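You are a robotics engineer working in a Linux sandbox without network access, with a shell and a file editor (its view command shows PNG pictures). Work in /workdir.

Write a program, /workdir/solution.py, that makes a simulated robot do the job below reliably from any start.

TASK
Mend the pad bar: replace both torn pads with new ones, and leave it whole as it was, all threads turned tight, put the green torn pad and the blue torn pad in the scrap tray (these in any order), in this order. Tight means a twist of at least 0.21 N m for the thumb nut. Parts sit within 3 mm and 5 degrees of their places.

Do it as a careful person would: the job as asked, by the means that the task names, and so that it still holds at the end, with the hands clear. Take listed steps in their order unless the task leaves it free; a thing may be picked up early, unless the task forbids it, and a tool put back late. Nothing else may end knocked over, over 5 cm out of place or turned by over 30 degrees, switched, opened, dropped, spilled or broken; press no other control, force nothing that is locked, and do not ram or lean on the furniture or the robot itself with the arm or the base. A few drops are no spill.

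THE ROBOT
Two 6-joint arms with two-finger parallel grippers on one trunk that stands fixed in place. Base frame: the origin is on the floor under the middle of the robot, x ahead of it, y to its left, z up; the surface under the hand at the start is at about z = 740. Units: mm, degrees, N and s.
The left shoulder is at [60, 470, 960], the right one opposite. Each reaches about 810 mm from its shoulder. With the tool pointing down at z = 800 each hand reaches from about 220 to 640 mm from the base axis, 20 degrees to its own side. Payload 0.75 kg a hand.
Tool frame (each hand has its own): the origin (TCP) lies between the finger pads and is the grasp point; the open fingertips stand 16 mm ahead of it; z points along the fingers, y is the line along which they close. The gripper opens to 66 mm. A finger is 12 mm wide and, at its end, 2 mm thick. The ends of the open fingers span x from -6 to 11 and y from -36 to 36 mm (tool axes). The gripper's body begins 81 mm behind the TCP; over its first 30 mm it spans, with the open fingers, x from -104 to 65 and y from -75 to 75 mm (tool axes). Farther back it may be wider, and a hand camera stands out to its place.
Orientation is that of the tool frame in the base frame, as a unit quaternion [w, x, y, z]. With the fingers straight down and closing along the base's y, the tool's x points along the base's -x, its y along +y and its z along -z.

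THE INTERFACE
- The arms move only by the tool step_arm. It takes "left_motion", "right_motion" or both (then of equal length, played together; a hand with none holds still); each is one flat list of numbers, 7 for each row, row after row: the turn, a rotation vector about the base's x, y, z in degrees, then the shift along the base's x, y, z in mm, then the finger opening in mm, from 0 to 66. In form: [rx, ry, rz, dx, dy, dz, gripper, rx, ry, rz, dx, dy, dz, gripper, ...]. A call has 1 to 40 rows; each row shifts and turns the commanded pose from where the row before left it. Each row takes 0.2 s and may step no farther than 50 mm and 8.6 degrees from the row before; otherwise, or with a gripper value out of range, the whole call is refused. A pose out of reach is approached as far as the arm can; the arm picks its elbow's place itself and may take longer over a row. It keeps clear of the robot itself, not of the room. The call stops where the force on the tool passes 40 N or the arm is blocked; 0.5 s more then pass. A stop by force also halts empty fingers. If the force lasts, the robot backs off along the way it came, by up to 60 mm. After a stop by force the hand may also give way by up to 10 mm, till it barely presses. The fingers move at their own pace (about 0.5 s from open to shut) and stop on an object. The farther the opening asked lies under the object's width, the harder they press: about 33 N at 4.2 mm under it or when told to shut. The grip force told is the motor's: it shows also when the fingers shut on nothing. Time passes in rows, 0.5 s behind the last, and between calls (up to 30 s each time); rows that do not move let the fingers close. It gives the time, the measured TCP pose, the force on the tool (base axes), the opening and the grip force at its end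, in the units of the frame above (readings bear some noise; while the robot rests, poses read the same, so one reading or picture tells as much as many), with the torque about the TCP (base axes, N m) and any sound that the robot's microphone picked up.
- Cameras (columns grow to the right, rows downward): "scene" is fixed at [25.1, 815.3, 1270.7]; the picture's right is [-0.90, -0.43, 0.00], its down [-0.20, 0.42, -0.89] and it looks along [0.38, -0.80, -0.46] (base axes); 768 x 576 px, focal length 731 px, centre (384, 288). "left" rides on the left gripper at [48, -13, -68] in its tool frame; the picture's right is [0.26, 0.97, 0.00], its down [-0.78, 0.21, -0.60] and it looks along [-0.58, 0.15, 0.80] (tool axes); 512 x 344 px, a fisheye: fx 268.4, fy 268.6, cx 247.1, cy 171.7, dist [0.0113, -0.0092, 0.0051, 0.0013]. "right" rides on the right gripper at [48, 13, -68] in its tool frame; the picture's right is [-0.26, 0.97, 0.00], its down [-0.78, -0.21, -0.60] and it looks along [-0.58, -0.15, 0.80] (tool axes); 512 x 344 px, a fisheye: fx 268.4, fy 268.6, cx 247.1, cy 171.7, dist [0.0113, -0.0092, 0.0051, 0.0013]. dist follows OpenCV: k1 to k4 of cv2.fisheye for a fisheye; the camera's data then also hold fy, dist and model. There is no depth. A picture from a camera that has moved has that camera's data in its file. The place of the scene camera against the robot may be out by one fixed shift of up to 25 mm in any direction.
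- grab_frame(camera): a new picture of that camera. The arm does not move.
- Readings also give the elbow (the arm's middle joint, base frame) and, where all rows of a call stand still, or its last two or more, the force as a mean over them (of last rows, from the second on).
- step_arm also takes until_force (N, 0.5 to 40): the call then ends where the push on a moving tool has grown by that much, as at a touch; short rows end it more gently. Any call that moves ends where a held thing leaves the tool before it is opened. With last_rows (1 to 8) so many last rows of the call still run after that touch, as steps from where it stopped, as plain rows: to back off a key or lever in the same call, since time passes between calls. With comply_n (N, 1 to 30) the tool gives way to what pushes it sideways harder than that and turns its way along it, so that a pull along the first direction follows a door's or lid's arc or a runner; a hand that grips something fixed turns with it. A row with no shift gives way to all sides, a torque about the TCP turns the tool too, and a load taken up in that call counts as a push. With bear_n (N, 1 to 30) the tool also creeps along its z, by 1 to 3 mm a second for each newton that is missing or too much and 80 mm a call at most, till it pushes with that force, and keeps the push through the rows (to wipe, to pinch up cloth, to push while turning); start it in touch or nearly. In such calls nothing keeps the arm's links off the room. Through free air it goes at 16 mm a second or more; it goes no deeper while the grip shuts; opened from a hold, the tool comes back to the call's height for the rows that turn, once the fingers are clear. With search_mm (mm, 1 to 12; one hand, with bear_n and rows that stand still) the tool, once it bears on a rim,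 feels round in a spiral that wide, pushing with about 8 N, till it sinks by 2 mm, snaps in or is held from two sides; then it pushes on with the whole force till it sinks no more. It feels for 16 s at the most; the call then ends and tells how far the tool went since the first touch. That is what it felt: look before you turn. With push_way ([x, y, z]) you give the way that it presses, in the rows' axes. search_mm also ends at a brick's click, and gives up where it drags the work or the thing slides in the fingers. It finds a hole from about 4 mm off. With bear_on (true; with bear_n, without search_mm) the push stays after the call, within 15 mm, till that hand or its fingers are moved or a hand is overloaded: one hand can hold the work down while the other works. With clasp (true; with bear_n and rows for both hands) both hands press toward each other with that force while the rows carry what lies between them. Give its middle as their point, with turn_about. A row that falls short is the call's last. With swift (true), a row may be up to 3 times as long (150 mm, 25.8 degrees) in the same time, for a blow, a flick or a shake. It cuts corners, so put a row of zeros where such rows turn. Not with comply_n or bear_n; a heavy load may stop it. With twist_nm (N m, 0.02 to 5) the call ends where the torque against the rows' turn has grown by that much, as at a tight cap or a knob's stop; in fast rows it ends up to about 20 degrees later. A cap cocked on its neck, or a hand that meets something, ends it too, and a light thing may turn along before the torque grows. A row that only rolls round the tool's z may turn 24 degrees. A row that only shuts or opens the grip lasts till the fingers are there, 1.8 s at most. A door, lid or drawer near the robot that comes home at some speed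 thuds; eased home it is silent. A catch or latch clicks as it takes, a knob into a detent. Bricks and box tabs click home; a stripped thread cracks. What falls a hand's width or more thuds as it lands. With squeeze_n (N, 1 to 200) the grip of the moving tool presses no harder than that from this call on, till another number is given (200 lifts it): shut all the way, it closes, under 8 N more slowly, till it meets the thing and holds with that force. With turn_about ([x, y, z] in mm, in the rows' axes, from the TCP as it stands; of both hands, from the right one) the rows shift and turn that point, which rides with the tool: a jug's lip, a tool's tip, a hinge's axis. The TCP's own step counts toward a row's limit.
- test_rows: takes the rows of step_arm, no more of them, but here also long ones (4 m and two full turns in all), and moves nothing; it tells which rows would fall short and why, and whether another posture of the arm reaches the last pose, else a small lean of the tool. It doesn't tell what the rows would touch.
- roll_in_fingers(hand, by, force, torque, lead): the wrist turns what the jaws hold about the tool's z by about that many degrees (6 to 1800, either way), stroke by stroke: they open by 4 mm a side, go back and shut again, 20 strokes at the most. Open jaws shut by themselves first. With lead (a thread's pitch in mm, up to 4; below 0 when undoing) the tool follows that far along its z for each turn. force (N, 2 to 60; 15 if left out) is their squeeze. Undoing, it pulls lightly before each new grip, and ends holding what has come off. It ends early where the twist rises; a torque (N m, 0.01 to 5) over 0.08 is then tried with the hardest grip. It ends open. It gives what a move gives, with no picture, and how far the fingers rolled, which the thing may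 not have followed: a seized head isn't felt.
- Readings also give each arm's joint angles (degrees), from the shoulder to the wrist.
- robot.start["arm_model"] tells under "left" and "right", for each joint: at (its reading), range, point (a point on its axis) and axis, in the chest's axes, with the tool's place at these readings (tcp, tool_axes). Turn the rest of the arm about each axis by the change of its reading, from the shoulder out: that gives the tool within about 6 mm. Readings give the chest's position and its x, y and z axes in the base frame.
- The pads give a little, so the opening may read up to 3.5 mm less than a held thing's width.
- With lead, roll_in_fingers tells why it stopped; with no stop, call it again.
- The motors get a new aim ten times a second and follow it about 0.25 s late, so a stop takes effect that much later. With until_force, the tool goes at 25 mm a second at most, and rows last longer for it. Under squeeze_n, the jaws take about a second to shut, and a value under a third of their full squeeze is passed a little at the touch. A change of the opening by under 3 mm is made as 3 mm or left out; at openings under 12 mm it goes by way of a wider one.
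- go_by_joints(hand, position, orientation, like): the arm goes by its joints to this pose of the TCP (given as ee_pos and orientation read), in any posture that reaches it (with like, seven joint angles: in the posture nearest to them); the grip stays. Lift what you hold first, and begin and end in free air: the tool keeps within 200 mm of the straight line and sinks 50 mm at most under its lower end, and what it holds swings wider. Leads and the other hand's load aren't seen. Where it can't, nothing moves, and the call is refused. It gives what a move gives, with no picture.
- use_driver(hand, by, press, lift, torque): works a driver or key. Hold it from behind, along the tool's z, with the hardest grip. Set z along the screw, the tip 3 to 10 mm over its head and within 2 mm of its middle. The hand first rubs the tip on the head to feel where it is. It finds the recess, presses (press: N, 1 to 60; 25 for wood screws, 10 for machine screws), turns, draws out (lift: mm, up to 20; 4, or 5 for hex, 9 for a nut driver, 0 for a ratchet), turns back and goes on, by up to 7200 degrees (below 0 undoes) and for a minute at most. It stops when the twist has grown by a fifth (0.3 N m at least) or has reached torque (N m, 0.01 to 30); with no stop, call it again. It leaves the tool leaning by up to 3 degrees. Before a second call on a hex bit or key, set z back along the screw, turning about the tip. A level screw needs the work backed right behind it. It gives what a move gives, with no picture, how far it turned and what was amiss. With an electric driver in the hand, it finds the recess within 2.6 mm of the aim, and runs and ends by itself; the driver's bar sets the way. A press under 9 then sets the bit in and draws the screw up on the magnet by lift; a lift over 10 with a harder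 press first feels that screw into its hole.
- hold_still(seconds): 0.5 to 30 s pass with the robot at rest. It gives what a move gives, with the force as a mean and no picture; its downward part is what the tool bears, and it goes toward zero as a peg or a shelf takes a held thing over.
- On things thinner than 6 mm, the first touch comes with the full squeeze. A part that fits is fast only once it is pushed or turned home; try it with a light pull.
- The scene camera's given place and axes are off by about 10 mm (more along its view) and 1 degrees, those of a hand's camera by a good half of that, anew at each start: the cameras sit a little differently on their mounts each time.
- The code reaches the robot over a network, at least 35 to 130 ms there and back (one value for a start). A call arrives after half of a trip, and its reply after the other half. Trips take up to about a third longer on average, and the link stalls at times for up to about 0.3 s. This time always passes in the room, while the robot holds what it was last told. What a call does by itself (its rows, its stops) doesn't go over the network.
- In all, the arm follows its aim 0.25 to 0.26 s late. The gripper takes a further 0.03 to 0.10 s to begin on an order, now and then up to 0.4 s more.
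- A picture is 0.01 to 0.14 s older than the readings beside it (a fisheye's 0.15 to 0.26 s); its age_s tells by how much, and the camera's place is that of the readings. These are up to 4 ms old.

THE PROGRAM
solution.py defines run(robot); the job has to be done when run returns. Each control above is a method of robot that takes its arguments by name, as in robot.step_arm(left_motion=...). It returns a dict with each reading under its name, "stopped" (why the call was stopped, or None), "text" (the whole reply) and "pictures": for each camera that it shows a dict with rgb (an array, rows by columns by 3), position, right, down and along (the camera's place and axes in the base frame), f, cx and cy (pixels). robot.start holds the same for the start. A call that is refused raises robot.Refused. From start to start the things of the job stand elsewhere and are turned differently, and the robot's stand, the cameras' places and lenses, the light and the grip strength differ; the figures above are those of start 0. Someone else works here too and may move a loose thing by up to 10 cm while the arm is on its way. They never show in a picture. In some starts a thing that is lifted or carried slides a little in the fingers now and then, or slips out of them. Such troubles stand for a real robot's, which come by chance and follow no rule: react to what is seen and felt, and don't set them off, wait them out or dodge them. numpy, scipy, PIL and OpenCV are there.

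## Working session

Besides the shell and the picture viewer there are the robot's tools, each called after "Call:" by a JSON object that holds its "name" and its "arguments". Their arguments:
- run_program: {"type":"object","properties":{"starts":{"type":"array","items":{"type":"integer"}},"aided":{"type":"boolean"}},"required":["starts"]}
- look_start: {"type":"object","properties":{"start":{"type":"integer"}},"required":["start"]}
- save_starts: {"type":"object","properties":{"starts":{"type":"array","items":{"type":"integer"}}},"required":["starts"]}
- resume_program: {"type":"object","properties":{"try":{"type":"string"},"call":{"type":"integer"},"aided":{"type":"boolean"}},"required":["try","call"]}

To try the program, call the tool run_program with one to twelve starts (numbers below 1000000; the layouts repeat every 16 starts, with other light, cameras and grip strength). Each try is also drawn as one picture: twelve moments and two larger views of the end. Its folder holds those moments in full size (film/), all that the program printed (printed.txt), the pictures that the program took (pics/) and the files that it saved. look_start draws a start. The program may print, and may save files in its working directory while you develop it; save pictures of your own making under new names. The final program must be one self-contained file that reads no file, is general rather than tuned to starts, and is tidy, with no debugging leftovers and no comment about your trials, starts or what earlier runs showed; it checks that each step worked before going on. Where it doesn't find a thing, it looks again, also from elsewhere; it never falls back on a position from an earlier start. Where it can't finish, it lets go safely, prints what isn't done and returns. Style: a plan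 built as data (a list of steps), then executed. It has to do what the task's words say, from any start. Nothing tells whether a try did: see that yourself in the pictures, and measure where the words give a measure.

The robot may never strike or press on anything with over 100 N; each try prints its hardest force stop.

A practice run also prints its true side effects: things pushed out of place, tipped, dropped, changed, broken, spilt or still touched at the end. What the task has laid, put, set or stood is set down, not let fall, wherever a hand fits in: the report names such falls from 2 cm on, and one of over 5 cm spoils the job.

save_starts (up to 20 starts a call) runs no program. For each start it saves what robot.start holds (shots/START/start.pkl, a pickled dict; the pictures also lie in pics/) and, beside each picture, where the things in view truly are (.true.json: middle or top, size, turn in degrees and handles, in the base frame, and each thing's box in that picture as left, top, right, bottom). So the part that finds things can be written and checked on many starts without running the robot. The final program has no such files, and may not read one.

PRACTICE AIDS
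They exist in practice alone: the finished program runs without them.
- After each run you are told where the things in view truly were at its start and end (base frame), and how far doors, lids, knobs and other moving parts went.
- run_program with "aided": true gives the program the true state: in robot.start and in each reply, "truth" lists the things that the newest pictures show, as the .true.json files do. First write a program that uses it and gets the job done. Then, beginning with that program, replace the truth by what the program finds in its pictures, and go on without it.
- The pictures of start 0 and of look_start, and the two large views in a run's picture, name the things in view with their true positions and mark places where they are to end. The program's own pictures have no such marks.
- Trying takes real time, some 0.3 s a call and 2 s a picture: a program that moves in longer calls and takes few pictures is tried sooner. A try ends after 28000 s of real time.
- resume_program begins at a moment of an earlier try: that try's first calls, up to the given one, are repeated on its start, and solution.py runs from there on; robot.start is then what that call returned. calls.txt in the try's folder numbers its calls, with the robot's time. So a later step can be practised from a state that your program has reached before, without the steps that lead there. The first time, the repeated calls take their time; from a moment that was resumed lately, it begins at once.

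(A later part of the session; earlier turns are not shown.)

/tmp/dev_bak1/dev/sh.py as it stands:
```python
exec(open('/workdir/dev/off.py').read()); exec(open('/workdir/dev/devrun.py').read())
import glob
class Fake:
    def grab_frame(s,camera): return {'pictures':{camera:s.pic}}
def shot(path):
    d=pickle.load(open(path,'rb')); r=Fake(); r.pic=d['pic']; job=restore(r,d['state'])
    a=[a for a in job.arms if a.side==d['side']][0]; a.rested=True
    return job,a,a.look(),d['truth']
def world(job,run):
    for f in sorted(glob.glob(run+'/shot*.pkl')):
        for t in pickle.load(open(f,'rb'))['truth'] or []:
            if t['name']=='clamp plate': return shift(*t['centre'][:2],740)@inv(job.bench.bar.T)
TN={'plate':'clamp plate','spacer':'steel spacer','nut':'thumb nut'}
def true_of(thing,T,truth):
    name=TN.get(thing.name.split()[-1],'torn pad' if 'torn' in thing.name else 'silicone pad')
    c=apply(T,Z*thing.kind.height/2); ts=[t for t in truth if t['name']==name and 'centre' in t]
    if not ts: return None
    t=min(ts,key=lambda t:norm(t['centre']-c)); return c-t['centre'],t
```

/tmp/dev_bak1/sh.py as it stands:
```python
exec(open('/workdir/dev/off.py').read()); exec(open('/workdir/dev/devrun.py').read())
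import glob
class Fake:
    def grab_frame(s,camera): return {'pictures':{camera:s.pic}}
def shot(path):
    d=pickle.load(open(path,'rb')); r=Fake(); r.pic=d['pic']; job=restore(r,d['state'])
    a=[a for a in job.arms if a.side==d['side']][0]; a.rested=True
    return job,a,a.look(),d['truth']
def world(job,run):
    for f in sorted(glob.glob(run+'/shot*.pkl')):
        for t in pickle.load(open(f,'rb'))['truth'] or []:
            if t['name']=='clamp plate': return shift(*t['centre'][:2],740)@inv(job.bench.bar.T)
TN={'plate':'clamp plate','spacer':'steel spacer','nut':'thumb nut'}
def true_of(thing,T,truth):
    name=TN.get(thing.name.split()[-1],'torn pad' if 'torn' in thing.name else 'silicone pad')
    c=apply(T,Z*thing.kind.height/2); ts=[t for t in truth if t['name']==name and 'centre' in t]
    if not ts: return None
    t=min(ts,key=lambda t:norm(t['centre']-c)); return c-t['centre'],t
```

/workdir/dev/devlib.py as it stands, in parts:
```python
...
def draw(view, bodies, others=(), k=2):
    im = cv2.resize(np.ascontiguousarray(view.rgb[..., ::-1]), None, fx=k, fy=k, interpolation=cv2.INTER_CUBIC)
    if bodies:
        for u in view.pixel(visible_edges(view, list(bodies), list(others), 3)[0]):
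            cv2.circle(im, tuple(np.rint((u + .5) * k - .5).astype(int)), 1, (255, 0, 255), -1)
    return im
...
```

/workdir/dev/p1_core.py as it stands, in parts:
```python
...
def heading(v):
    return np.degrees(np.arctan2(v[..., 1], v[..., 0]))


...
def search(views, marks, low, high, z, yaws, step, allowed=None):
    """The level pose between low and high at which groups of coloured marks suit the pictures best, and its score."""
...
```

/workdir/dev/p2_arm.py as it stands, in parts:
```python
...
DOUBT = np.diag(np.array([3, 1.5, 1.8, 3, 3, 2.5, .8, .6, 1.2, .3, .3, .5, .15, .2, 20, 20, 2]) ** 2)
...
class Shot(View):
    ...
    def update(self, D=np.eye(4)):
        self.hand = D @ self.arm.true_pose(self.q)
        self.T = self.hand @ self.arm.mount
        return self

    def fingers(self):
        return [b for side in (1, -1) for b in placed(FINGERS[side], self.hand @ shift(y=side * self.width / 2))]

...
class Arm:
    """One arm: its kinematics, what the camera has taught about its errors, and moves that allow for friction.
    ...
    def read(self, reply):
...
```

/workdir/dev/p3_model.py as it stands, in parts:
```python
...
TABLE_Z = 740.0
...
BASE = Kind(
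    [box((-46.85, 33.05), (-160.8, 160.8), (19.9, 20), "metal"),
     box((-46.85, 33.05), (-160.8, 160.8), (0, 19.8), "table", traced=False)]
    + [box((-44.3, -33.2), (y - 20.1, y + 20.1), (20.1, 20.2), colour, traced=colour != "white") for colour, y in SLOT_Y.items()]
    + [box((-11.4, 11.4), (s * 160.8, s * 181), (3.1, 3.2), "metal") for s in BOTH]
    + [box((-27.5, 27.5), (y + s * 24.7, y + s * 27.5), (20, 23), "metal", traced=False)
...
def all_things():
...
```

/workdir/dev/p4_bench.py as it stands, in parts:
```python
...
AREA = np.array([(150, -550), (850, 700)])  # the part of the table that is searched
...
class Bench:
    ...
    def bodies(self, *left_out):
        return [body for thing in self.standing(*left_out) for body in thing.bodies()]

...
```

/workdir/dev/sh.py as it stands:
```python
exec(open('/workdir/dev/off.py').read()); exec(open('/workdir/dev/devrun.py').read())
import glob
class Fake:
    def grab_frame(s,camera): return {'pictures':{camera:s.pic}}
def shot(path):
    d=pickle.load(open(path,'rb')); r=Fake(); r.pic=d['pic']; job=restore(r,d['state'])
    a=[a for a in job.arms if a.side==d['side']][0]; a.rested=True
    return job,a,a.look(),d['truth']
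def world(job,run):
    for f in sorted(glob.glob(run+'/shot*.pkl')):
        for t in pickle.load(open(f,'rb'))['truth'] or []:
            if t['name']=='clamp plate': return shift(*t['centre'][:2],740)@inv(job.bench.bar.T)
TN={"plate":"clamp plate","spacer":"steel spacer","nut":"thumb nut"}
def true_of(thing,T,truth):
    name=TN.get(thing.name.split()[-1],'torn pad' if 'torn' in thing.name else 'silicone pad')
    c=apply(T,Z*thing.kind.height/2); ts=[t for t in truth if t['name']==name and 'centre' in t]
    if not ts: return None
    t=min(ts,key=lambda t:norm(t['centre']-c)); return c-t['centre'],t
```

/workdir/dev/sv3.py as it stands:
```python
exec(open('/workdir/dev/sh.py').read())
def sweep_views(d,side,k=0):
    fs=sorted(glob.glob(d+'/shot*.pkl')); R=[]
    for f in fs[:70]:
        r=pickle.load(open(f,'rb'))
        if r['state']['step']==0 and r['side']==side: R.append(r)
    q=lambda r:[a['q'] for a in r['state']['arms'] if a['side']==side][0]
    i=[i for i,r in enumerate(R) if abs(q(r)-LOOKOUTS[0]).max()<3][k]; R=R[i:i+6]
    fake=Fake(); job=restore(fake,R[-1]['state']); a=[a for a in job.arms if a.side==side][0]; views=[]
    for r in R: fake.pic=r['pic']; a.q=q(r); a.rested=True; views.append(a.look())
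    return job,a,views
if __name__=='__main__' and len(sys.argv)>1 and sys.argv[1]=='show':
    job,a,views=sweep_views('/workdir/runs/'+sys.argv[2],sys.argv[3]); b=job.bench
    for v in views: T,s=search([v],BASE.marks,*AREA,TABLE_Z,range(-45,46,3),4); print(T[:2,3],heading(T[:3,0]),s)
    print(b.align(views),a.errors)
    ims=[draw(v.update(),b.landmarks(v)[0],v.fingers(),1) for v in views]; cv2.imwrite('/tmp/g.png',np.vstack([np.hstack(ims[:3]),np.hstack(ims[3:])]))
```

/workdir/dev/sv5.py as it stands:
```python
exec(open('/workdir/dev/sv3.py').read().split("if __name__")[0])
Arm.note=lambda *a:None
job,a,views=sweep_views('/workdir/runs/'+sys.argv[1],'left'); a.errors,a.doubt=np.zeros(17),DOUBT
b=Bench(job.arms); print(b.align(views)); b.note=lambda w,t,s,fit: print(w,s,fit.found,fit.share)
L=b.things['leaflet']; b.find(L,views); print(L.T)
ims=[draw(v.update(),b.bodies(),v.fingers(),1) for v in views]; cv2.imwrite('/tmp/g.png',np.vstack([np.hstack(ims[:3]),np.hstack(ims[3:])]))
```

Call:
{"name": "run_program", "arguments": {"starts": [96,97,98,99,101,102,104,106,107,108,109,111], "aided": true}}

```text
start 96: the program ran to its end; ended at 1583 s after 1064 calls; force stops 0; side effects: none; picture: runs/048_start96/film.png
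truly, at the start (base frame, mm): silicone pad middle [280.0, 40.0, 763.0], turned 159.0 degrees; silicone pad middle [435.0, 232.0, 783.0], turned -90.0 degrees; silicone pad middle [435.0, 168.0, 783.0], turned -90.0 degrees; silicone pad middle [365.0, -190.0, 763.0], turned 163.0 degrees; clamp plate middle [435.0, 200.0, 776.0], turned -90.0 degrees; steel spacer middle [435.0, 342.0, 792.0], turned -90.0 degrees; steel spacer middle [435.0, 58.0, 792.0], turned -90.0 degrees; thumb nut middle [435.0, 342.0, 813.0], turned -90.0 degrees; thumb nut middle [435.0, 58.0, 813.0], turned -90.0 degrees; torn pad middle [435.0, 296.0, 783.0], turned -90.0 degrees; torn pad middle [435.0, 104.0, 783.0], turned -90.0 degrees; scrap tray top [510.0, -125.0, 744.0], turned -90.0 degrees; scrap tray middle [510.0, -125.0, 755.0], turned -90.0 degrees; pad bar leaflet middle [668.0, 259.0, 873.0], turned -86.0 degrees
truly, at the end (base frame, mm): silicone pad middle [435.0, 296.0, 783.0], turned 90.0 degrees; silicone pad middle [436.0, 232.0, 783.0], turned -90.0 degrees; silicone pad middle [435.0, 168.0, 783.0], turned -90.0 degrees; silicone pad middle [435.0, 104.0, 783.0], turned 180.0 degrees; clamp plate middle [435.0, 200.0, 776.0], turned -90.0 degrees; steel spacer middle [435.0, 342.0, 792.0], turned -150.0 degrees; steel spacer middle [435.0, 57.0, 792.0], turned -92.0 degrees; thumb nut middle [435.0, 342.0, 813.0], turned -10.0 degrees; thumb nut middle [435.0, 58.0, 813.0], turned -2.0 degrees; torn pad middle [492.0, -157.0, 767.0], turned 180.0 degrees; torn pad middle [522.0, -91.0, 767.0], turned -135.0 degrees; scrap tray top [510.0, -125.0, 744.0], turned -90.0 degrees; scrap tray middle [510.0, -125.0, 755.0], turned -90.0 degrees; pad bar leaflet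 middle [668.0, 259.0, 873.0], turned -86.0 degrees
remove plate: the left arm stopped: the held thing left the tool
remove plate: injected slip
fit plate: no hand can move the plate
steps 22 real 1222 s cpu 115 MB 930

start 97: the program ran to its end; ended at 1352 s after 951 calls; force stops 0; side effects: none; picture: runs/048_start97/film.png
truly, at the start (base frame, mm): silicone pad middle [594.0, 130.0, 763.0], turned 72.0 degrees; silicone pad middle [485.0, 232.0, 783.0], turned -90.0 degrees; silicone pad middle [485.0, 168.0, 783.0], turned -90.0 degrees; silicone pad middle [407.0, 136.0, 763.0], turned 85.0 degrees; clamp plate middle [485.0, 200.0, 776.0], turned -90.0 degrees; steel spacer middle [485.0, 342.0, 792.0], turned -90.0 degrees; steel spacer middle [485.0, 58.0, 792.0], turned -90.0 degrees; thumb nut middle [485.0, 342.0, 813.0], turned -90.0 degrees; thumb nut middle [485.0, 58.0, 813.0], turned -90.0 degrees; torn pad middle [485.0, 296.0, 783.0], turned -90.0 degrees; torn pad middle [485.0, 104.0, 783.0], turned -90.0 degrees; scrap tray top [422.0, -204.0, 744.0], turned -149.0 degrees; scrap tray middle [422.0, -204.0, 755.0], turned -149.0 degrees
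truly, at the end (base frame, mm): silicone pad middle [485.0, 296.0, 783.0], turned -1.0 degrees; silicone pad middle [485.0, 232.0, 783.0], turned -90.0 degrees; silicone pad middle [485.0, 168.0, 783.0], turned -90.0 degrees; silicone pad middle [485.0, 103.0, 783.0], turned 0.0 degrees; clamp plate middle [485.0, 200.0, 776.0], turned -90.0 degrees; steel spacer middle [484.0, 342.0, 792.0], turned -128.0 degrees; steel spacer middle [485.0, 57.0, 792.0], turned 59.0 degrees; thumb nut middle [485.0, 342.0, 813.0], turned -10.0 degrees; thumb nut middle [485.0, 58.0, 813.0], turned 29.0 degrees; torn pad middle [458.0, -194.0, 767.0], turned -149.0 degrees; torn pad middle [412.0, -223.0, 767.0], turned -149.0 degrees; scrap tray top [424.0, -203.0, 744.0], turned -149.0 degrees; scrap tray middle [424.0, -203.0, 755.0], turned -149.0 degrees
fit plate: injected slip
steps 22 real 1026 s cpu 84 MB 919

start 98: the program did not end by itself; ended at 116 s after 82 calls; force stops 0; side effects: none; picture: runs/048_start98/film.png
truly, at the start (base frame, mm): silicone pad middle [377.0, 39.0, 763.0], turned -57.0 degrees; silicone pad middle [485.0, 82.0, 783.0], turned -90.0 degrees; silicone pad middle [485.0, 18.0, 783.0], turned -90.0 degrees; silicone pad middle [315.0, -82.0, 763.0], turned -107.0 degrees; clamp plate middle [485.0, 50.0, 776.0], turned -90.0 degrees; steel spacer middle [485.0, 192.0, 792.0], turned -90.0 degrees; steel spacer middle [485.0, -92.0, 792.0], turned -90.0 degrees; thumb nut middle [485.0, 192.0, 813.0], turned -90.0 degrees; thumb nut middle [485.0, -92.0, 813.0], turned -90.0 degrees; torn pad middle [485.0, 146.0, 783.0], turned -90.0 degrees; torn pad middle [485.0, -46.0, 783.0], turned -90.0 degrees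; scrap tray top [452.0, -359.0, 744.0], turned -96.0 degrees; scrap tray middle [452.0, -359.0, 755.0], turned -96.0 degrees; pad bar leaflet middle [678.0, 56.0, 873.0], turned -80.0 degrees
truly, at the end (base frame, mm): silicone pad middle [377.0, 39.0, 763.0], turned -57.0 degrees; silicone pad middle [485.0, 82.0, 783.0], turned -90.0 degrees; silicone pad middle [485.0, 18.0, 783.0], turned -90.0 degrees; silicone pad middle [315.0, -82.0, 763.0], turned -107.0 degrees; clamp plate middle [485.0, 50.0, 776.0], turned -90.0 degrees; steel spacer middle [485.0, 192.0, 792.0], turned -90.0 degrees; steel spacer middle [485.0, -92.0, 792.0], turned -90.0 degrees; thumb nut middle [485.0, 192.0, 813.0], turned -90.0 degrees; thumb nut middle [485.0, -92.0, 813.0], turned -90.0 degrees; torn pad middle [485.0, 146.0, 783.0], turned -90.0 degrees; torn pad middle [485.0, -46.0, 783.0], turned -90.0 degrees; scrap tray top [452.0, -359.0, 744.0], turned -96.0 degrees; pad bar leaflet middle [678.0, 56.0, 873.0], turned -80.0 degrees; scrap tray middle [452.0, -359.0, 755.0], turned -96.0 degrees

start 99: the program ran to its end; ended at 1891 s after 1254 calls; force stops 0; side effects: none; picture: runs/048_start99/film.png
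truly, at the start (base frame, mm): silicone pad middle [418.0, -76.0, 763.0], turned -32.0 degrees; silicone pad middle [485.0, 232.0, 783.0], turned -90.0 degrees; silicone pad middle [485.0, 168.0, 783.0], turned -90.0 degrees; silicone pad middle [440.0, -233.0, 763.0], turned 130.0 degrees; clamp plate middle [485.0, 200.0, 776.0], turned -90.0 degrees; steel spacer middle [485.0, 342.0, 792.0], turned -90.0 degrees; steel spacer middle [485.0, 58.0, 792.0], turned -90.0 degrees; thumb nut middle [485.0, 342.0, 813.0], turned -90.0 degrees; thumb nut middle [485.0, 58.0, 813.0], turned -90.0 degrees; torn pad middle [485.0, 296.0, 783.0], turned -90.0 degrees; torn pad middle [485.0, 104.0, 783.0], turned -90.0 degrees; scrap tray top [560.0, -125.0, 744.0], turned -90.0 degrees; pad bar leaflet middle [690.0, 264.0, 873.0], turned -88.0 degrees; scrap tray middle [560.0, -125.0, 755.0], turned -90.0 degrees
truly, at the end (base frame, mm): silicone pad middle [485.0, 296.0, 783.0], turned 90.0 degrees; silicone pad middle [485.0, 232.0, 783.0], turned -90.0 degrees; silicone pad middle [485.0, 168.0, 783.0], turned -90.0 degrees; silicone pad middle [485.0, 103.0, 783.0], turned 90.0 degrees; clamp plate middle [485.0, 200.0, 776.0], turned -90.0 degrees; steel spacer middle [486.0, 342.0, 792.0], turned -162.0 degrees; steel spacer middle [485.0, 58.0, 792.0], turned -98.0 degrees; thumb nut middle [485.0, 58.0, 813.0], turned 170.0 degrees; torn pad middle [540.0, -157.0, 767.0], turned 180.0 degrees; torn pad middle [572.0, -91.0, 767.0], turned -135.0 degrees; scrap tray top [560.0, -125.0, 744.0], turned -90.0 degrees; pad bar leaflet middle [690.0, 264.0, 873.0], turned -88.0 degrees
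fit plate: injected slip
steps 22 real 1371 s cpu 103 MB 934

start 101: the program ran to its end; ended at 1164 s after 727 calls; force stops 0; side effects: none; picture: runs/048_start101/film.png
truly, at the start (base frame, mm): silicone pad middle [339.0, 185.0, 763.0], turned -72.0 degrees; silicone pad middle [435.0, 132.0, 783.0], turned -90.0 degrees; silicone pad middle [435.0, 68.0, 783.0], turned -90.0 degrees; silicone pad middle [310.0, -348.0, 763.0], turned -50.0 degrees; clamp plate middle [435.0, 100.0, 776.0], turned -90.0 degrees; steel spacer middle [435.0, 242.0, 792.0], turned -90.0 degrees; steel spacer middle [435.0, -42.0, 792.0], turned -90.0 degrees; thumb nut middle [435.0, 242.0, 813.0], turned -90.0 degrees; thumb nut middle [435.0, -42.0, 813.0], turned -90.0 degrees; torn pad middle [435.0, 196.0, 783.0], turned -90.0 degrees; torn pad middle [435.0, 4.0, 783.0], turned -90.0 degrees; scrap tray top [510.0, -225.0, 744.0], turned -90.0 degrees; pad bar leaflet middle [606.0, 173.0, 873.0], turned -92.0 degrees; scrap tray middle [510.0, -225.0, 755.0], turned -90.0 degrees
truly, at the end (base frame, mm): silicone pad middle [435.0, 196.0, 783.0], turned -90.0 degrees; silicone pad middle [435.0, 132.0, 783.0], turned -90.0 degrees; silicone pad middle [435.0, 68.0, 783.0], turned -90.0 degrees; silicone pad middle [435.0, 5.0, 783.0], turned 180.0 degrees; clamp plate middle [435.0, 100.0, 776.0], turned -90.0 degrees; steel spacer middle [435.0, 242.0, 792.0], turned -121.0 degrees; thumb nut middle [679.0, 518.0, 749.0], turned 114.0 degrees; torn pad middle [434.0, 353.0, 763.0], turned -90.0 degrees; torn pad middle [495.0, -384.0, 763.0], turned -90.0 degrees; scrap tray middle [510.0, -225.0, 755.0], turned -90.0 degrees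; pad bar leaflet middle [607.0, 173.0, 873.0], turned -92.0 degrees
remove plate: injected slip
remove plate: something stands where the plate was to go
fit new blue pad: the new blue pad does not sit right
fit left nut: the left nut is not where it was
fit left nut: no hand gets at the left nut
fit left nut: no hand gets at the left nut
fit left nut: no hand gets at the left nut
fit left nut: no hand gets at the left nut
fit left nut: no hand gets at the left nut
fit left nut: no hand gets at the left nut
fit left nut: no hand gets at the left nut
FAILED 15 ('fit', 'left nut') 727
steps 15 real 915 s cpu 100 MB 946

start 102: the program ran to its end; ended at 1509 s after 1014 calls; force stops 0; side effects: none; picture: runs/048_start102/film.png
truly, at the start (base frame, mm): silicone pad middle [230.0, -100.0, 763.0], turned 135.0 degrees; silicone pad middle [335.0, 182.0, 783.0], turned -90.0 degrees; silicone pad middle [335.0, 118.0, 783.0], turned -90.0 degrees; silicone pad middle [439.0, 152.0, 763.0], turned -63.0 degrees; clamp plate middle [335.0, 150.0, 776.0], turned -90.0 degrees; steel spacer middle [335.0, 292.0, 792.0], turned -90.0 degrees; steel spacer middle [335.0, 8.0, 792.0], turned -90.0 degrees; thumb nut middle [335.0, 292.0, 813.0], turned -90.0 degrees; thumb nut middle [335.0, 8.0, 813.0], turned -90.0 degrees; torn pad middle [335.0, 246.0, 783.0], turned -90.0 degrees; torn pad middle [335.0, 54.0, 783.0], turned -90.0 degrees; scrap tray top [326.0, -260.0, 744.0], turned -157.0 degrees; pad bar leaflet middle [597.0, 158.0, 873.0], turned -88.0 degrees; scrap tray middle [326.0, -260.0, 755.0], turned -157.0 degrees
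truly, at the end (base frame, mm): silicone pad middle [335.0, 246.0, 783.0], turned 90.0 degrees; silicone pad middle [335.0, 182.0, 783.0], turned -90.0 degrees; silicone pad middle [335.0, 118.0, 783.0], turned -90.0 degrees; silicone pad middle [334.0, 54.0, 783.0], turned 0.0 degrees; clamp plate middle [335.0, 151.0, 776.0], turned -90.0 degrees; steel spacer middle [335.0, 8.0, 792.0], turned -92.0 degrees; thumb nut middle [335.0, 292.0, 813.0], turned -49.0 degrees; thumb nut middle [335.0, 8.0, 813.0], turned -62.0 degrees; torn pad middle [361.0, -233.0, 767.0], turned -52.0 degrees; torn pad middle [316.0, -263.0, 767.0], turned -142.0 degrees; scrap tray top [326.0, -260.0, 744.0], turned -157.0 degrees; scrap tray middle [326.0, -260.0, 755.0], turned -157.0 degrees; pad bar leaflet middle [597.0, 158.0, 873.0], turned -88.0 degrees
fit plate: injected slip
steps 22 real 1189 s cpu 136 MB 931

start 104: the program ran to its end; ended at 458 s after 380 calls; force stops 0; side effects: none; picture: runs/048_start104/film.png
truly, at the start (base frame, mm): silicone pad middle [401.0, 183.0, 763.0], turned 43.0 degrees; silicone pad middle [535.0, 232.0, 783.0], turned -90.0 degrees; silicone pad middle [535.0, 168.0, 783.0], turned -90.0 degrees; silicone pad middle [476.0, -139.0, 763.0], turned 162.0 degrees; clamp plate middle [535.0, 200.0, 776.0], turned -90.0 degrees; steel spacer middle [535.0, 342.0, 792.0], turned -90.0 degrees; steel spacer middle [535.0, 58.0, 792.0], turned -90.0 degrees; thumb nut middle [535.0, 342.0, 813.0], turned -90.0 degrees; thumb nut middle [535.0, 58.0, 813.0], turned -90.0 degrees; torn pad middle [535.0, 296.0, 783.0], turned -90.0 degrees; torn pad middle [535.0, 104.0, 783.0], turned -90.0 degrees; scrap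 tray top [610.0, -125.0, 744.0], turned -90.0 degrees; scrap tray middle [610.0, -125.0, 755.0], turned -90.0 degrees; pad bar leaflet middle [725.0, 254.0, 873.0], turned -85.0 degrees
truly, at the end (base frame, mm): silicone pad middle [401.0, 183.0, 763.0], turned 43.0 degrees; silicone pad middle [535.0, 232.0, 783.0], turned -90.0 degrees; silicone pad middle [535.0, 168.0, 783.0], turned -90.0 degrees; silicone pad middle [476.0, -139.0, 763.0], turned 162.0 degrees; clamp plate middle [535.0, 200.0, 776.0], turned -90.0 degrees; steel spacer middle [535.0, 342.0, 792.0], turned -90.0 degrees; steel spacer middle [535.0, 58.0, 792.0], turned -90.0 degrees; thumb nut middle [535.0, 342.0, 813.0], turned -90.0 degrees; thumb nut middle [535.0, 58.0, 813.0], turned -90.0 degrees; torn pad middle [535.0, 296.0, 783.0], turned -90.0 degrees; torn pad middle [535.0, 104.0, 783.0], turned -90.0 degrees; scrap tray top [610.0, -125.0, 744.0], turned -90.0 degrees; scrap tray middle [610.0, -125.0, 755.0], turned -90.0 degrees; pad bar leaflet middle [725.0, 254.0, 873.0], turned -85.0 degrees
survey: the left camera does not find the bar
survey: the leaflet is nowhere to be seen
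survey: the left camera does not find the bar
survey: the left camera does not find the bar
survey: the leaflet is nowhere to be seen
survey: the leaflet is nowhere to be seen
survey: the left camera does not find the bar
survey: the leaflet is nowhere to be seen
FAILED 0 ('survey',) 380
steps 0 real 400 s cpu 55 MB 180

start 106: the program ran to its end; ended at 1287 s after 773 calls; force stops 0; side effects: none; picture: runs/048_start106/film.png
truly, at the start (base frame, mm): silicone pad middle [448.0, -95.0, 763.0], turned 129.0 degrees; silicone pad middle [535.0, 182.0, 783.0], turned -90.0 degrees; silicone pad middle [535.0, 118.0, 783.0], turned -90.0 degrees; silicone pad middle [470.0, -235.0, 763.0], turned -51.0 degrees; clamp plate middle [535.0, 150.0, 776.0], turned -90.0 degrees; steel spacer middle [535.0, 292.0, 792.0], turned -90.0 degrees; steel spacer middle [535.0, 8.0, 792.0], turned -90.0 degrees; thumb nut middle [535.0, 292.0, 813.0], turned -90.0 degrees; thumb nut middle [535.0, 8.0, 813.0], turned -90.0 degrees; torn pad middle [535.0, 246.0, 783.0], turned -90.0 degrees; torn pad middle [535.0, 54.0, 783.0], turned -90.0 degrees; scrap tray top [610.0, -175.0, 744.0], turned -90.0 degrees; scrap tray middle [610.0, -175.0, 755.0], turned -90.0 degrees
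truly, at the end (base frame, mm): silicone pad middle [534.0, 245.0, 783.0], turned 90.0 degrees; silicone pad middle [534.0, 182.0, 783.0], turned -90.0 degrees; silicone pad middle [534.0, 118.0, 783.0], turned -90.0 degrees; silicone pad middle [534.0, 54.0, 783.0], turned 0.0 degrees; clamp plate middle [535.0, 150.0, 776.0], turned -90.0 degrees; steel spacer middle [536.0, 292.0, 792.0], turned -91.0 degrees; steel spacer middle [535.0, 8.0, 792.0], turned -94.0 degrees; thumb nut middle [654.0, 144.0, 749.0], turned -74.0 degrees; torn pad middle [642.0, 338.0, 763.0], turned -60.0 degrees; scrap tray top [610.0, -175.0, 744.0], turned -90.0 degrees
fit plate: injected slip
fit plate: the plate is not where it was
fit right nut: no hand can move the right nut
fit right nut: no hand gets at the right nut
fit right nut: no hand gets at the right nut
fit right nut: no hand gets at the right nut
fit right nut: no hand gets at the right nut
fit right nut: no hand gets at the right nut
fit right nut: no hand gets at the right nut
fit right nut: no hand gets at the right nut
FAILED 13 ('fit', 'right nut') 773
steps 13 real 938 s cpu 92 MB 924

start 107: the program ran to its end; ended at 1384 s after 958 calls; force stops 0; side effects: none; picture: runs/048_start107/film.png
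truly, at the start (base frame, mm): silicone pad middle [297.0, -62.0, 763.0], turned 155.0 degrees; silicone pad middle [385.0, 132.0, 783.0], turned -90.0 degrees; silicone pad middle [385.0, 68.0, 783.0], turned -90.0 degrees; silicone pad middle [256.0, -304.0, 763.0], turned -79.0 degrees; clamp plate middle [385.0, 100.0, 776.0], turned -90.0 degrees; steel spacer middle [385.0, 242.0, 792.0], turned -90.0 degrees; steel spacer middle [385.0, -42.0, 792.0], turned -90.0 degrees; thumb nut middle [385.0, 242.0, 813.0], turned -90.0 degrees; thumb nut middle [385.0, -42.0, 813.0], turned -90.0 degrees; torn pad middle [385.0, 196.0, 783.0], turned -90.0 degrees; torn pad middle [385.0, 4.0, 783.0], turned -90.0 degrees; scrap tray top [460.0, -225.0, 744.0], turned -90.0 degrees; scrap tray middle [460.0, -225.0, 755.0], turned -90.0 degrees; pad bar leaflet middle [541.0, 173.0, 873.0], turned -90.0 degrees
truly, at the end (base frame, mm): silicone pad middle [385.0, 196.0, 783.0], turned 90.0 degrees; silicone pad middle [385.0, 132.0, 783.0], turned -90.0 degrees; silicone pad middle [385.0, 68.0, 783.0], turned -90.0 degrees; silicone pad middle [385.0, 4.0, 783.0], turned -180.0 degrees; clamp plate middle [385.0, 100.0, 776.0], turned -90.0 degrees; steel spacer middle [384.0, -43.0, 792.0], turned -67.0 degrees; thumb nut middle [385.0, -42.0, 813.0], turned 22.0 degrees; torn pad middle [450.0, -256.0, 767.0], turned -150.0 degrees; torn pad middle [472.0, -192.0, 767.0], turned -30.0 degrees; scrap tray top [460.0, -225.0, 744.0], turned -90.0 degrees; scrap tray middle [460.0, -225.0, 755.0], turned -90.0 degrees; pad bar leaflet middle [541.0, 173.0, 873.0], turned -90.0 degrees
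fit plate: injected slip
fit right nut: the right nut is not where it was
steps 22 real 1060 s cpu 104 MB 931

start 108: the program ran to its end; ended at 1047 s after 635 calls; force stops 0; side effects: none; picture: runs/048_start108/film.png
truly, at the start (base frame, mm): silicone pad middle [255.0, 72.0, 763.0], turned -86.0 degrees; silicone pad middle [385.0, 232.0, 783.0], turned -90.0 degrees; silicone pad middle [385.0, 168.0, 783.0], turned -90.0 degrees; silicone pad middle [354.0, -103.0, 763.0], turned -65.0 degrees; clamp plate middle [385.0, 200.0, 776.0], turned -90.0 degrees; steel spacer middle [385.0, 342.0, 792.0], turned -90.0 degrees; steel spacer middle [385.0, 58.0, 792.0], turned -90.0 degrees; thumb nut middle [385.0, 342.0, 813.0], turned -90.0 degrees; thumb nut middle [385.0, 58.0, 813.0], turned -90.0 degrees; torn pad middle [385.0, 296.0, 783.0], turned -90.0 degrees; torn pad middle [385.0, 104.0, 783.0], turned -90.0 degrees; scrap tray top [460.0, -125.0, 744.0], turned -90.0 degrees; scrap tray middle [460.0, -125.0, 755.0], turned -90.0 degrees; pad bar leaflet middle [654.0, 307.0, 873.0], turned -74.0 degrees
truly, at the end (base frame, mm): silicone pad middle [386.0, 296.0, 783.0], turned 180.0 degrees; silicone pad middle [385.0, 232.0, 783.0], turned -90.0 degrees; silicone pad middle [385.0, 168.0, 783.0], turned -90.0 degrees; silicone pad middle [386.0, 104.0, 783.0], turned 90.0 degrees; clamp plate middle [524.0, 193.0, 744.0], turned -75.0 degrees; steel spacer middle [443.0, 489.0, 752.0], turned -90.0 degrees; steel spacer middle [280.0, 276.0, 752.0], turned -90.0 degrees; thumb nut middle [459.0, 414.0, 749.0], turned 84.0 degrees; thumb nut middle [283.0, 200.0, 749.0], turned 25.0 degrees; torn pad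 middle [473.0, 577.0, 763.0], turned -90.0 degrees; torn pad middle [368.0, 458.0, 763.0], turned -75.0 degrees; scrap tray top [460.0, -125.0, 744.0], turned -90.0 degrees; pad bar leaflet middle [654.0, 307.0, 873.0], turned -74.0 degrees; scrap tray middle [460.0, -125.0, 755.0], turned -90.0 degrees
remove plate: injected slip
fit plate: no hand can move the plate
fit plate: no hand can move the plate
fit plate: no hand can move the plate
fit plate: no hand can move the plate
fit plate: no hand can move the plate
fit plate: no hand can move the plate
fit plate: no hand can move the plate
fit plate: no hand can move the plate
FAILED 10 ('fit', 'plate') 635
steps 10 real 850 s cpu 95 MB 933

start 109: the program ran to its end; ended at 1840 s after 1206 calls; force stops 0; side effects: none; picture: runs/048_start109/film.png
truly, at the start (base frame, mm): silicone pad middle [591.0, -150.0, 763.0], turned 9.0 degrees; silicone pad middle [485.0, 132.0, 783.0], turned -90.0 degrees; silicone pad middle [485.0, 68.0, 783.0], turned -90.0 degrees; silicone pad middle [367.0, 29.0, 763.0], turned 52.0 degrees; clamp plate middle [485.0, 100.0, 776.0], turned -90.0 degrees; steel spacer middle [485.0, 242.0, 792.0], turned -90.0 degrees; steel spacer middle [485.0, -42.0, 792.0], turned -90.0 degrees; thumb nut middle [485.0, 242.0, 813.0], turned -90.0 degrees; thumb nut middle [485.0, -42.0, 813.0], turned -90.0 degrees; torn pad middle [485.0, 196.0, 783.0], turned -90.0 degrees; torn pad middle [485.0, 4.0, 783.0], turned -90.0 degrees; scrap tray top [445.0, -329.0, 744.0], turned 136.0 degrees; scrap tray middle [445.0, -329.0, 755.0], turned 136.0 degrees; pad bar leaflet middle [769.0, 3.0, 873.0], turned -88.0 degrees
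truly, at the end (base frame, mm): silicone pad middle [485.0, 196.0, 783.0], turned 0.0 degrees; silicone pad middle [485.0, 132.0, 783.0], turned -90.0 degrees; silicone pad middle [485.0, 68.0, 783.0], turned -90.0 degrees; silicone pad middle [485.0, 4.0, 783.0], turned 90.0 degrees; clamp plate middle [485.0, 100.0, 776.0], turned -90.0 degrees; steel spacer middle [485.0, 241.0, 792.0], turned -121.0 degrees; steel spacer middle [484.0, -42.0, 792.0], turned -30.0 degrees; thumb nut middle [485.0, 242.0, 813.0], turned 8.0 degrees; thumb nut middle [485.0, -42.0, 813.0], turned -109.0 degrees; torn pad middle [476.0, -343.0, 767.0], turned -164.0 degrees; torn pad middle [423.0, -290.0, 767.0], turned -119.0 degrees; scrap tray middle [446.0, -329.0, 755.0], turned 136.0 degrees
fit plate: injected slip
steps 22 real 1278 s cpu 94 MB 923

start 111: the program ran to its end; ended at 1458 s after 987 calls; force stops 0; side effects: none; picture: runs/048_start111/film.png
truly, at the start (base frame, mm): silicone pad middle [253.0, -99.0, 763.0], turned -2.0 degrees; silicone pad middle [385.0, 132.0, 783.0], turned -90.0 degrees; silicone pad middle [385.0, 68.0, 783.0], turned -90.0 degrees; silicone pad middle [298.0, 130.0, 763.0], turned -94.0 degrees; clamp plate middle [385.0, 100.0, 776.0], turned -90.0 degrees; steel spacer middle [385.0, 242.0, 792.0], turned -90.0 degrees; steel spacer middle [385.0, -42.0, 792.0], turned -90.0 degrees; thumb nut middle [385.0, 242.0, 813.0], turned -90.0 degrees; thumb nut middle [385.0, -42.0, 813.0], turned -90.0 degrees; torn pad middle [385.0, 196.0, 783.0], turned -90.0 degrees; torn pad middle [385.0, 4.0, 783.0], turned -90.0 degrees; scrap tray top [460.0, -225.0, 744.0], turned -90.0 degrees; pad bar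 leaflet middle [602.0, 115.0, 873.0], turned -81.0 degrees; scrap tray middle [460.0, -225.0, 755.0], turned -90.0 degrees
truly, at the end (base frame, mm): silicone pad middle [385.0, 196.0, 783.0], turned 0.0 degrees; silicone pad middle [385.0, 132.0, 783.0], turned -90.0 degrees; silicone pad middle [385.0, 68.0, 783.0], turned -90.0 degrees; silicone pad middle [386.0, 3.0, 783.0], turned -180.0 degrees; clamp plate middle [386.0, 100.0, 776.0], turned -90.0 degrees; steel spacer middle [385.0, 242.0, 792.0], turned -151.0 degrees; steel spacer middle [384.0, -42.0, 792.0], turned -81.0 degrees; thumb nut middle [385.0, 242.0, 813.0], turned -121.0 degrees; thumb nut middle [385.0, -42.0, 813.0], turned 40.0 degrees; torn pad middle [450.0, -257.0, 767.0], turned -150.0 degrees; torn pad middle [474.0, -189.0, 767.0], turned -45.0 degrees; scrap tray top [461.0, -225.0, 744.0], turned -90.0 degrees; scrap tray middle [461.0, -225.0, 755.0], turned -90.0 degrees
fit plate: injected slip
steps 22 real 1068 s cpu 89 MB 936
```

```bash
cd /workdir; tail -5 runs/048_start98/log.txt; tail -3 runs/048_start98/printed.txt; head -40 runs/048_start104/log.txt | cut -c1-110; grep -h "SLIP\|FOUND\| right \(plate\|.*nut\) " runs/048*/log.txt | grep -v "=====\|fit\|find\|take\|hold\|seat\|down\|insert\|vacant\|guess" | cut -c1-170
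```

```text
  79   109     localise right 306 0.79 [ 1.7   0.35 -0.64 -0.04  0.4   0.02]
  82   116     localise right 287 0.79 [ 0.2  -0.41 -1.01  0.32 -0.25  0.07]
  82   116     find tray 0.64 409 0.78 [ 1.11 -1.25  1.68  0.54  0.97 -1.11]
  82   116     find new green pad 0.71 538 0.92 [ 0.56  0.27 -0.96  0.3  -0.09 -2.68]
  82   116     find new blue pad 0.68 401 0.82 [ 1.05  0.09 -0.54  0.   -0.14  9.11]
   0     0 ===== 0 survey
  15    21 camera 0.43 [-2.89  3.02  3.68  0.5  -0.15  0.33]
  26    31 camera 0.90 [-1.83  3.32  1.1   0.29 -0.2   0.52]
  44    50     localise left 0 0.00 [ 2.88  0.01  2.83  0.54 -0.68 -0.7 ]
  44    50     localise left 0 0.00 [0. 0. 0. 0. 0. 0.]
  44    50     localise left 0 0.00 [0. 0. 0. 0. 0. 0.]
  44    50     localise left 241 0.62 [-15.64  -6.75   1.28   0.44  -1.74   0.38]
  44    50     localise left 77 0.32 [ 1.78 -5.33  1.25  0.52  0.71  0.64]
  44    50     localise left 24 0.21 [-0.91  0.91 -4.58  1.04  0.06  0.11]
  44    50     localise left 17 0.04 [16.15  0.98  8.52 -0.8  -0.07 -0.3 ]
  44    50     localise left 28 0.12 [ 6.33  3.79  2.93 -0.03 -0.65 -0.2 ]
  44    50     localise left 6 0.01 [ 1.44 -1.83  1.82  0.18  0.16  0.06]
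  44    50     localise left 63 0.30 [-1.3   1.56 -0.25 -1.2   0.6   0.58]
  44    50 TROUBLE the left camera does not find the bar
  63    79 camera 0.45 [-0.28  0.08  0.7   0.03  0.01  0.04]
  74    89 camera 0.93 [-0.02  0.24  0.34  0.07 -0.07  0.09]
  92   108     localise left 6 0.02 [  4.92 -10.16   1.47  -0.46  -0.65  -1.07]
  92   108     localise left 241 0.63 [-16.8  -12.51   1.27   1.08  -1.6    0.63]
  92   108     localise left 69 0.22 [10.23 -8.3  -3.03  0.54  0.51 -0.36]
  92   108     localise left 22 0.07 [-7.91  1.38 -3.51  0.7  -0.34  0.06]
  92   108     localise left 22 0.04 [ 5.36 -6.76  5.7  -1.27  0.37  0.16]
  92   108     localise left 26 0.12 [-11.74  -4.56   0.82  -1.12  -0.06  -0.28]
  92   108     localise left 97 0.40 [ 6.86 -3.41  1.9   0.65  0.42 -0.01]
  92   108     localise left 20 0.13 [-4.79 -0.73 -4.83  0.7   0.88  0.3 ]
  92   108     localise left 18 0.04 [ 3.89  4.16  3.49  0.9   0.26 -0.16]
  92   108     localise left 89 0.49 [-0.62 -7.76  5.98 -2.43  2.39 -1.52]
  92   108     find leaflet 0.53 59 0.09 [-12.23   1.76   0.42  -0.08   0.01  -1.9 ]
  92   108 TROUBLE the leaflet is nowhere to be seen
 111   138 camera 0.40 [-0.96  0.15  2.36  0.52  0.04 -0.05]
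 122   148 camera 0.91 [ 0.13  0.01 -0.3   0.04 -0.01  0.02]
 140   168     localise left 0 0.00 [0. 0. 0. 0. 0. 0.]
 140   168     localise left 173 0.57 [-1.53 -1.03  4.62 -0.1  -0.62  0.21]
 140   168     localise left 6 0.03 [-14.17  -6.76 -10.18  -0.02  -0.92   1.66]
 140   168     localise left 43 0.27 [ 2.52 -9.8   5.43  0.17 -0.88  1.51]
 140   168     localise left 24 0.05 [ 8.63 -5.92 21.39 -0.66  0.58  0.79]
 140   168     localise left 56 0.22 [ 2.9   7.44  0.08  0.98 -0.08 -0.51]
 140   168     localise left 29 0.05 [  3.7  -10.91  -2.53  -0.87   0.4   -0.94]
 140   168     localise left 33 0.13 [ 5.24  7.89  0.83 -0.24 -0.46 -0.58]
 140   168     localise left 0 0.00 [ 6.02 -5.01  3.97 -0.3   0.51  0.04]
 140   168     localise left 8 0.11 [-1.7  -3.25  1.52 -0.08  0.38  0.16]
 260   462 SLIP plate [ 51.94 229.57 106.86]
 284   506 FOUND plate astray [481.29 330.72 754.17] 22.20
 291   528 right plate left [-7.39  0.   15.08] [-31.26   0.   177.27] 2.40 [-1.04  0.72 -1.02  0.03  0.19 -0.12]
 703  1127 FOUND left nut astray [682.68 512.79 759.39] 179.77
 419   719 SLIP plate [101.26 232.48  10.75]
 443   763 FOUND plate on the table [437.41 378.85 739.82] 0.88
 563   953 SLIP plate [ 2.88  5.48 85.71]
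 587   999 FOUND plate astray [574.28 150.31 759.03] 48.57
 594  1016 right plate left [-6.94 64.   15.39] [  0. -50.   0.] 1.42 [-0.2  -0.44  2.51 -0.15 -0.2  -0.01]
 634  1094 FOUND plate on the table [411.88 289.78 740.89] 0.61
 383   638 SLIP plate [ 0.94 -0.12 51.34]
 407   683 FOUND plate in the bar [382.88 100.33 771.47] 0.37
 473   775 TROUBLE the right nut is not where it was
 495   819 FOUND right nut on the table [ 265.76 -121.26  740.63] 0.13
 262   451 SLIP plate [139.9  -22.29  17.56]
 286   497 FOUND plate on the table [529.56 174.23 739.76] 0.52
 453   757 right plate left [-3.5  0.  17. ] [  0.   0. 180.] 0.39 [ 0.26 -0.5   1.2  -0.1  -0.03 -0.11]
 481   800 right plate left [-3.5  0.  17. ] [  0.   0. 180.] 0.24 [-0.89 -0.36  0.38  0.31  0.12  0.05]
 508   844 right plate left [ 1.36  0.   17.43] [  0. -10.   0.] 9.30 [ 0.03  1.09  1.59  0.14 -0.08  0.13]
 536   892 right plate left [-3.5  0.  17. ] [  0.   0. 180.] 0.24 [-0.88  0.2   0.02  0.16  0.19  0.33]
 563   937 right plate left [ 1.36  0.   17.43] [  0. -10.   0.] 9.32 [-0.41  0.31  1.72  0.08  0.06  0.09]
 591   979 right plate left [ 1.36  0.   17.43] [  0. -10.   0.] 9.58 [ 0.81 -0.06  1.74  0.25 -0.07 -0.06]
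 618  1023 right plate left [-3.5  0.  17. ] [  0.   0. 180.] 0.25 [ 0.58 -1.05  1.13 -0.04 -0.02 -0.08]
 535   908 SLIP plate [ 1.14  1.48 80.19]
 409   698 SLIP plate [  8.89 382.56   6.63]
 433   743 FOUND plate on the table [387.98 483.87 741.09] 0.48
 283   499 FOUND plate in the bar [435.23 196.56 771.46] 0.30
 300   532 SLIP plate [-12.75  17.06 104.27]
 324   577 FOUND plate on the table [349.25 217.12 740.34] 0.36
 487   834 right plate left [ 3.5  0.  17. ] [0. 0. 0.] 0.93 [ 0.13  1.1  -0.48  0.03 -0.19 -0.35]
 376   612 SLIP plate [ 0.16 -0.53 74.99]
 400   657 FOUND plate in the bar [488.65 204.1  772.07] 0.41
 518   868 SLIP plate [ 0.44  0.08 79.37]
 542   914 FOUND plate astray [486.29 192.21 791.63] 9.67
 549   933 right plate left [-0.   -1.36 17.43] [ -7.85  -7.85 -89.75] 1.49 [-1.26 -0.05  0.08  0.12 -0.08  0.01]
```

```bash
cd /workdir; python3 dev/sv5.py 048_start104
```

```text
1
find 0.5118974289293934 20 0.029895366218236172
None
```

View /tmp/g.png

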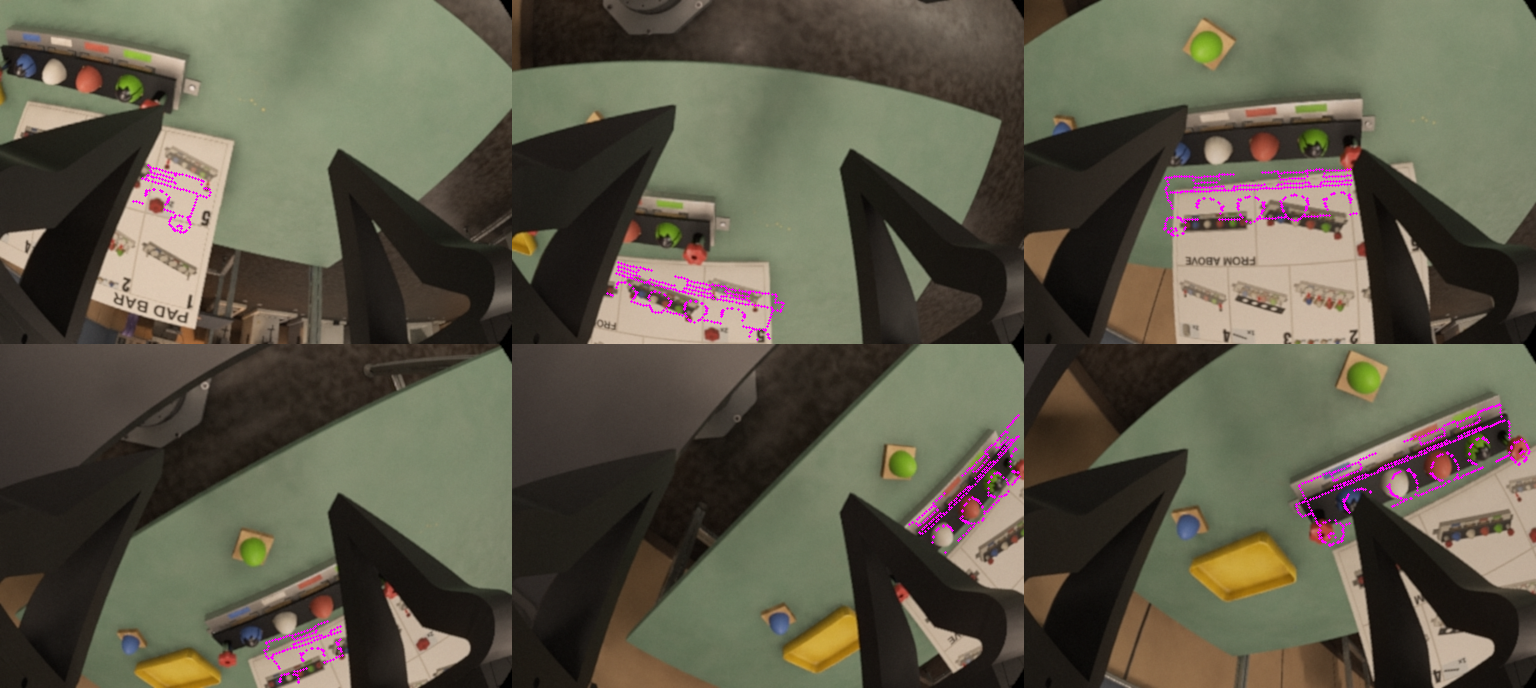

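```bash
cd /workdir; cat > dev/sv6.py <<'E'
exec(open('/workdir/dev/sv3.py').read().split("if __name__")[0])
Arm.note=lambda *a:None
job,a,views=sweep_views('/workdir/runs/'+sys.argv[1],'left'); a.errors,a.doubt=np.zeros(17),DOUBT
ims=[]
for v in views:
    T,s=search([v.update()],BASE.marks,*AREA,TABLE_Z,range(-45,46,3),4); print(T[:2,3],heading(T[:3,0]),'%.2f'%s, v.T[:3,3])
    ims.append(draw(v,[b for t in all_things().values() if t.seat is not None and 'new' not in t.name for b in t.bodies(T@t.seat)],v.fingers(),1))
cv2.imwrite('/tmp/g.png',np.vstack([np.hstack(ims[:3]),np.hstack(ims[3:])]))
E
python3 dev/sv6.py 048_start104; python3 dev/sv6.py 047_start88 ; python3 dev/sv6.py 048_start104 >/dev/null
```

```text
[486. 654.] -18.0 0.58 [ 319.76  433.63 1052.89]
[410. 634.] -9.0 0.56 [ 281.55  396.2  1076.97]
[542. 510.] -39.0 0.58 [ 328.95  297.02 1055.25]
[390. 394.] -6.000000000000001 0.57 [ 211.17  266.95 1075.73]
[378. 222.] -33.0 0.54 [ 191.98   99.75 1080.47]
[562. 186.] -6.000000000000001 0.58 [ 314.33  129.53 1061.02]
[510. 210.] -9.0 0.57 [ 318.03  430.92 1056.3 ]
[282. 422.] -6.000000000000001 0.39 [ 280.98  392.5  1077.06]
[534. 186.] -9.0 0.56 [ 325.79  295.78 1056.59]
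[546. 162.] -6.000000000000001 0.60 [ 210.38  265.36 1076.92]
[562. 166.] -6.000000000000001 0.51 [ 190.74   98.12 1081.82]
[562. 182.] -6.000000000000001 0.66 [ 308.22  126.36 1063.51]
```

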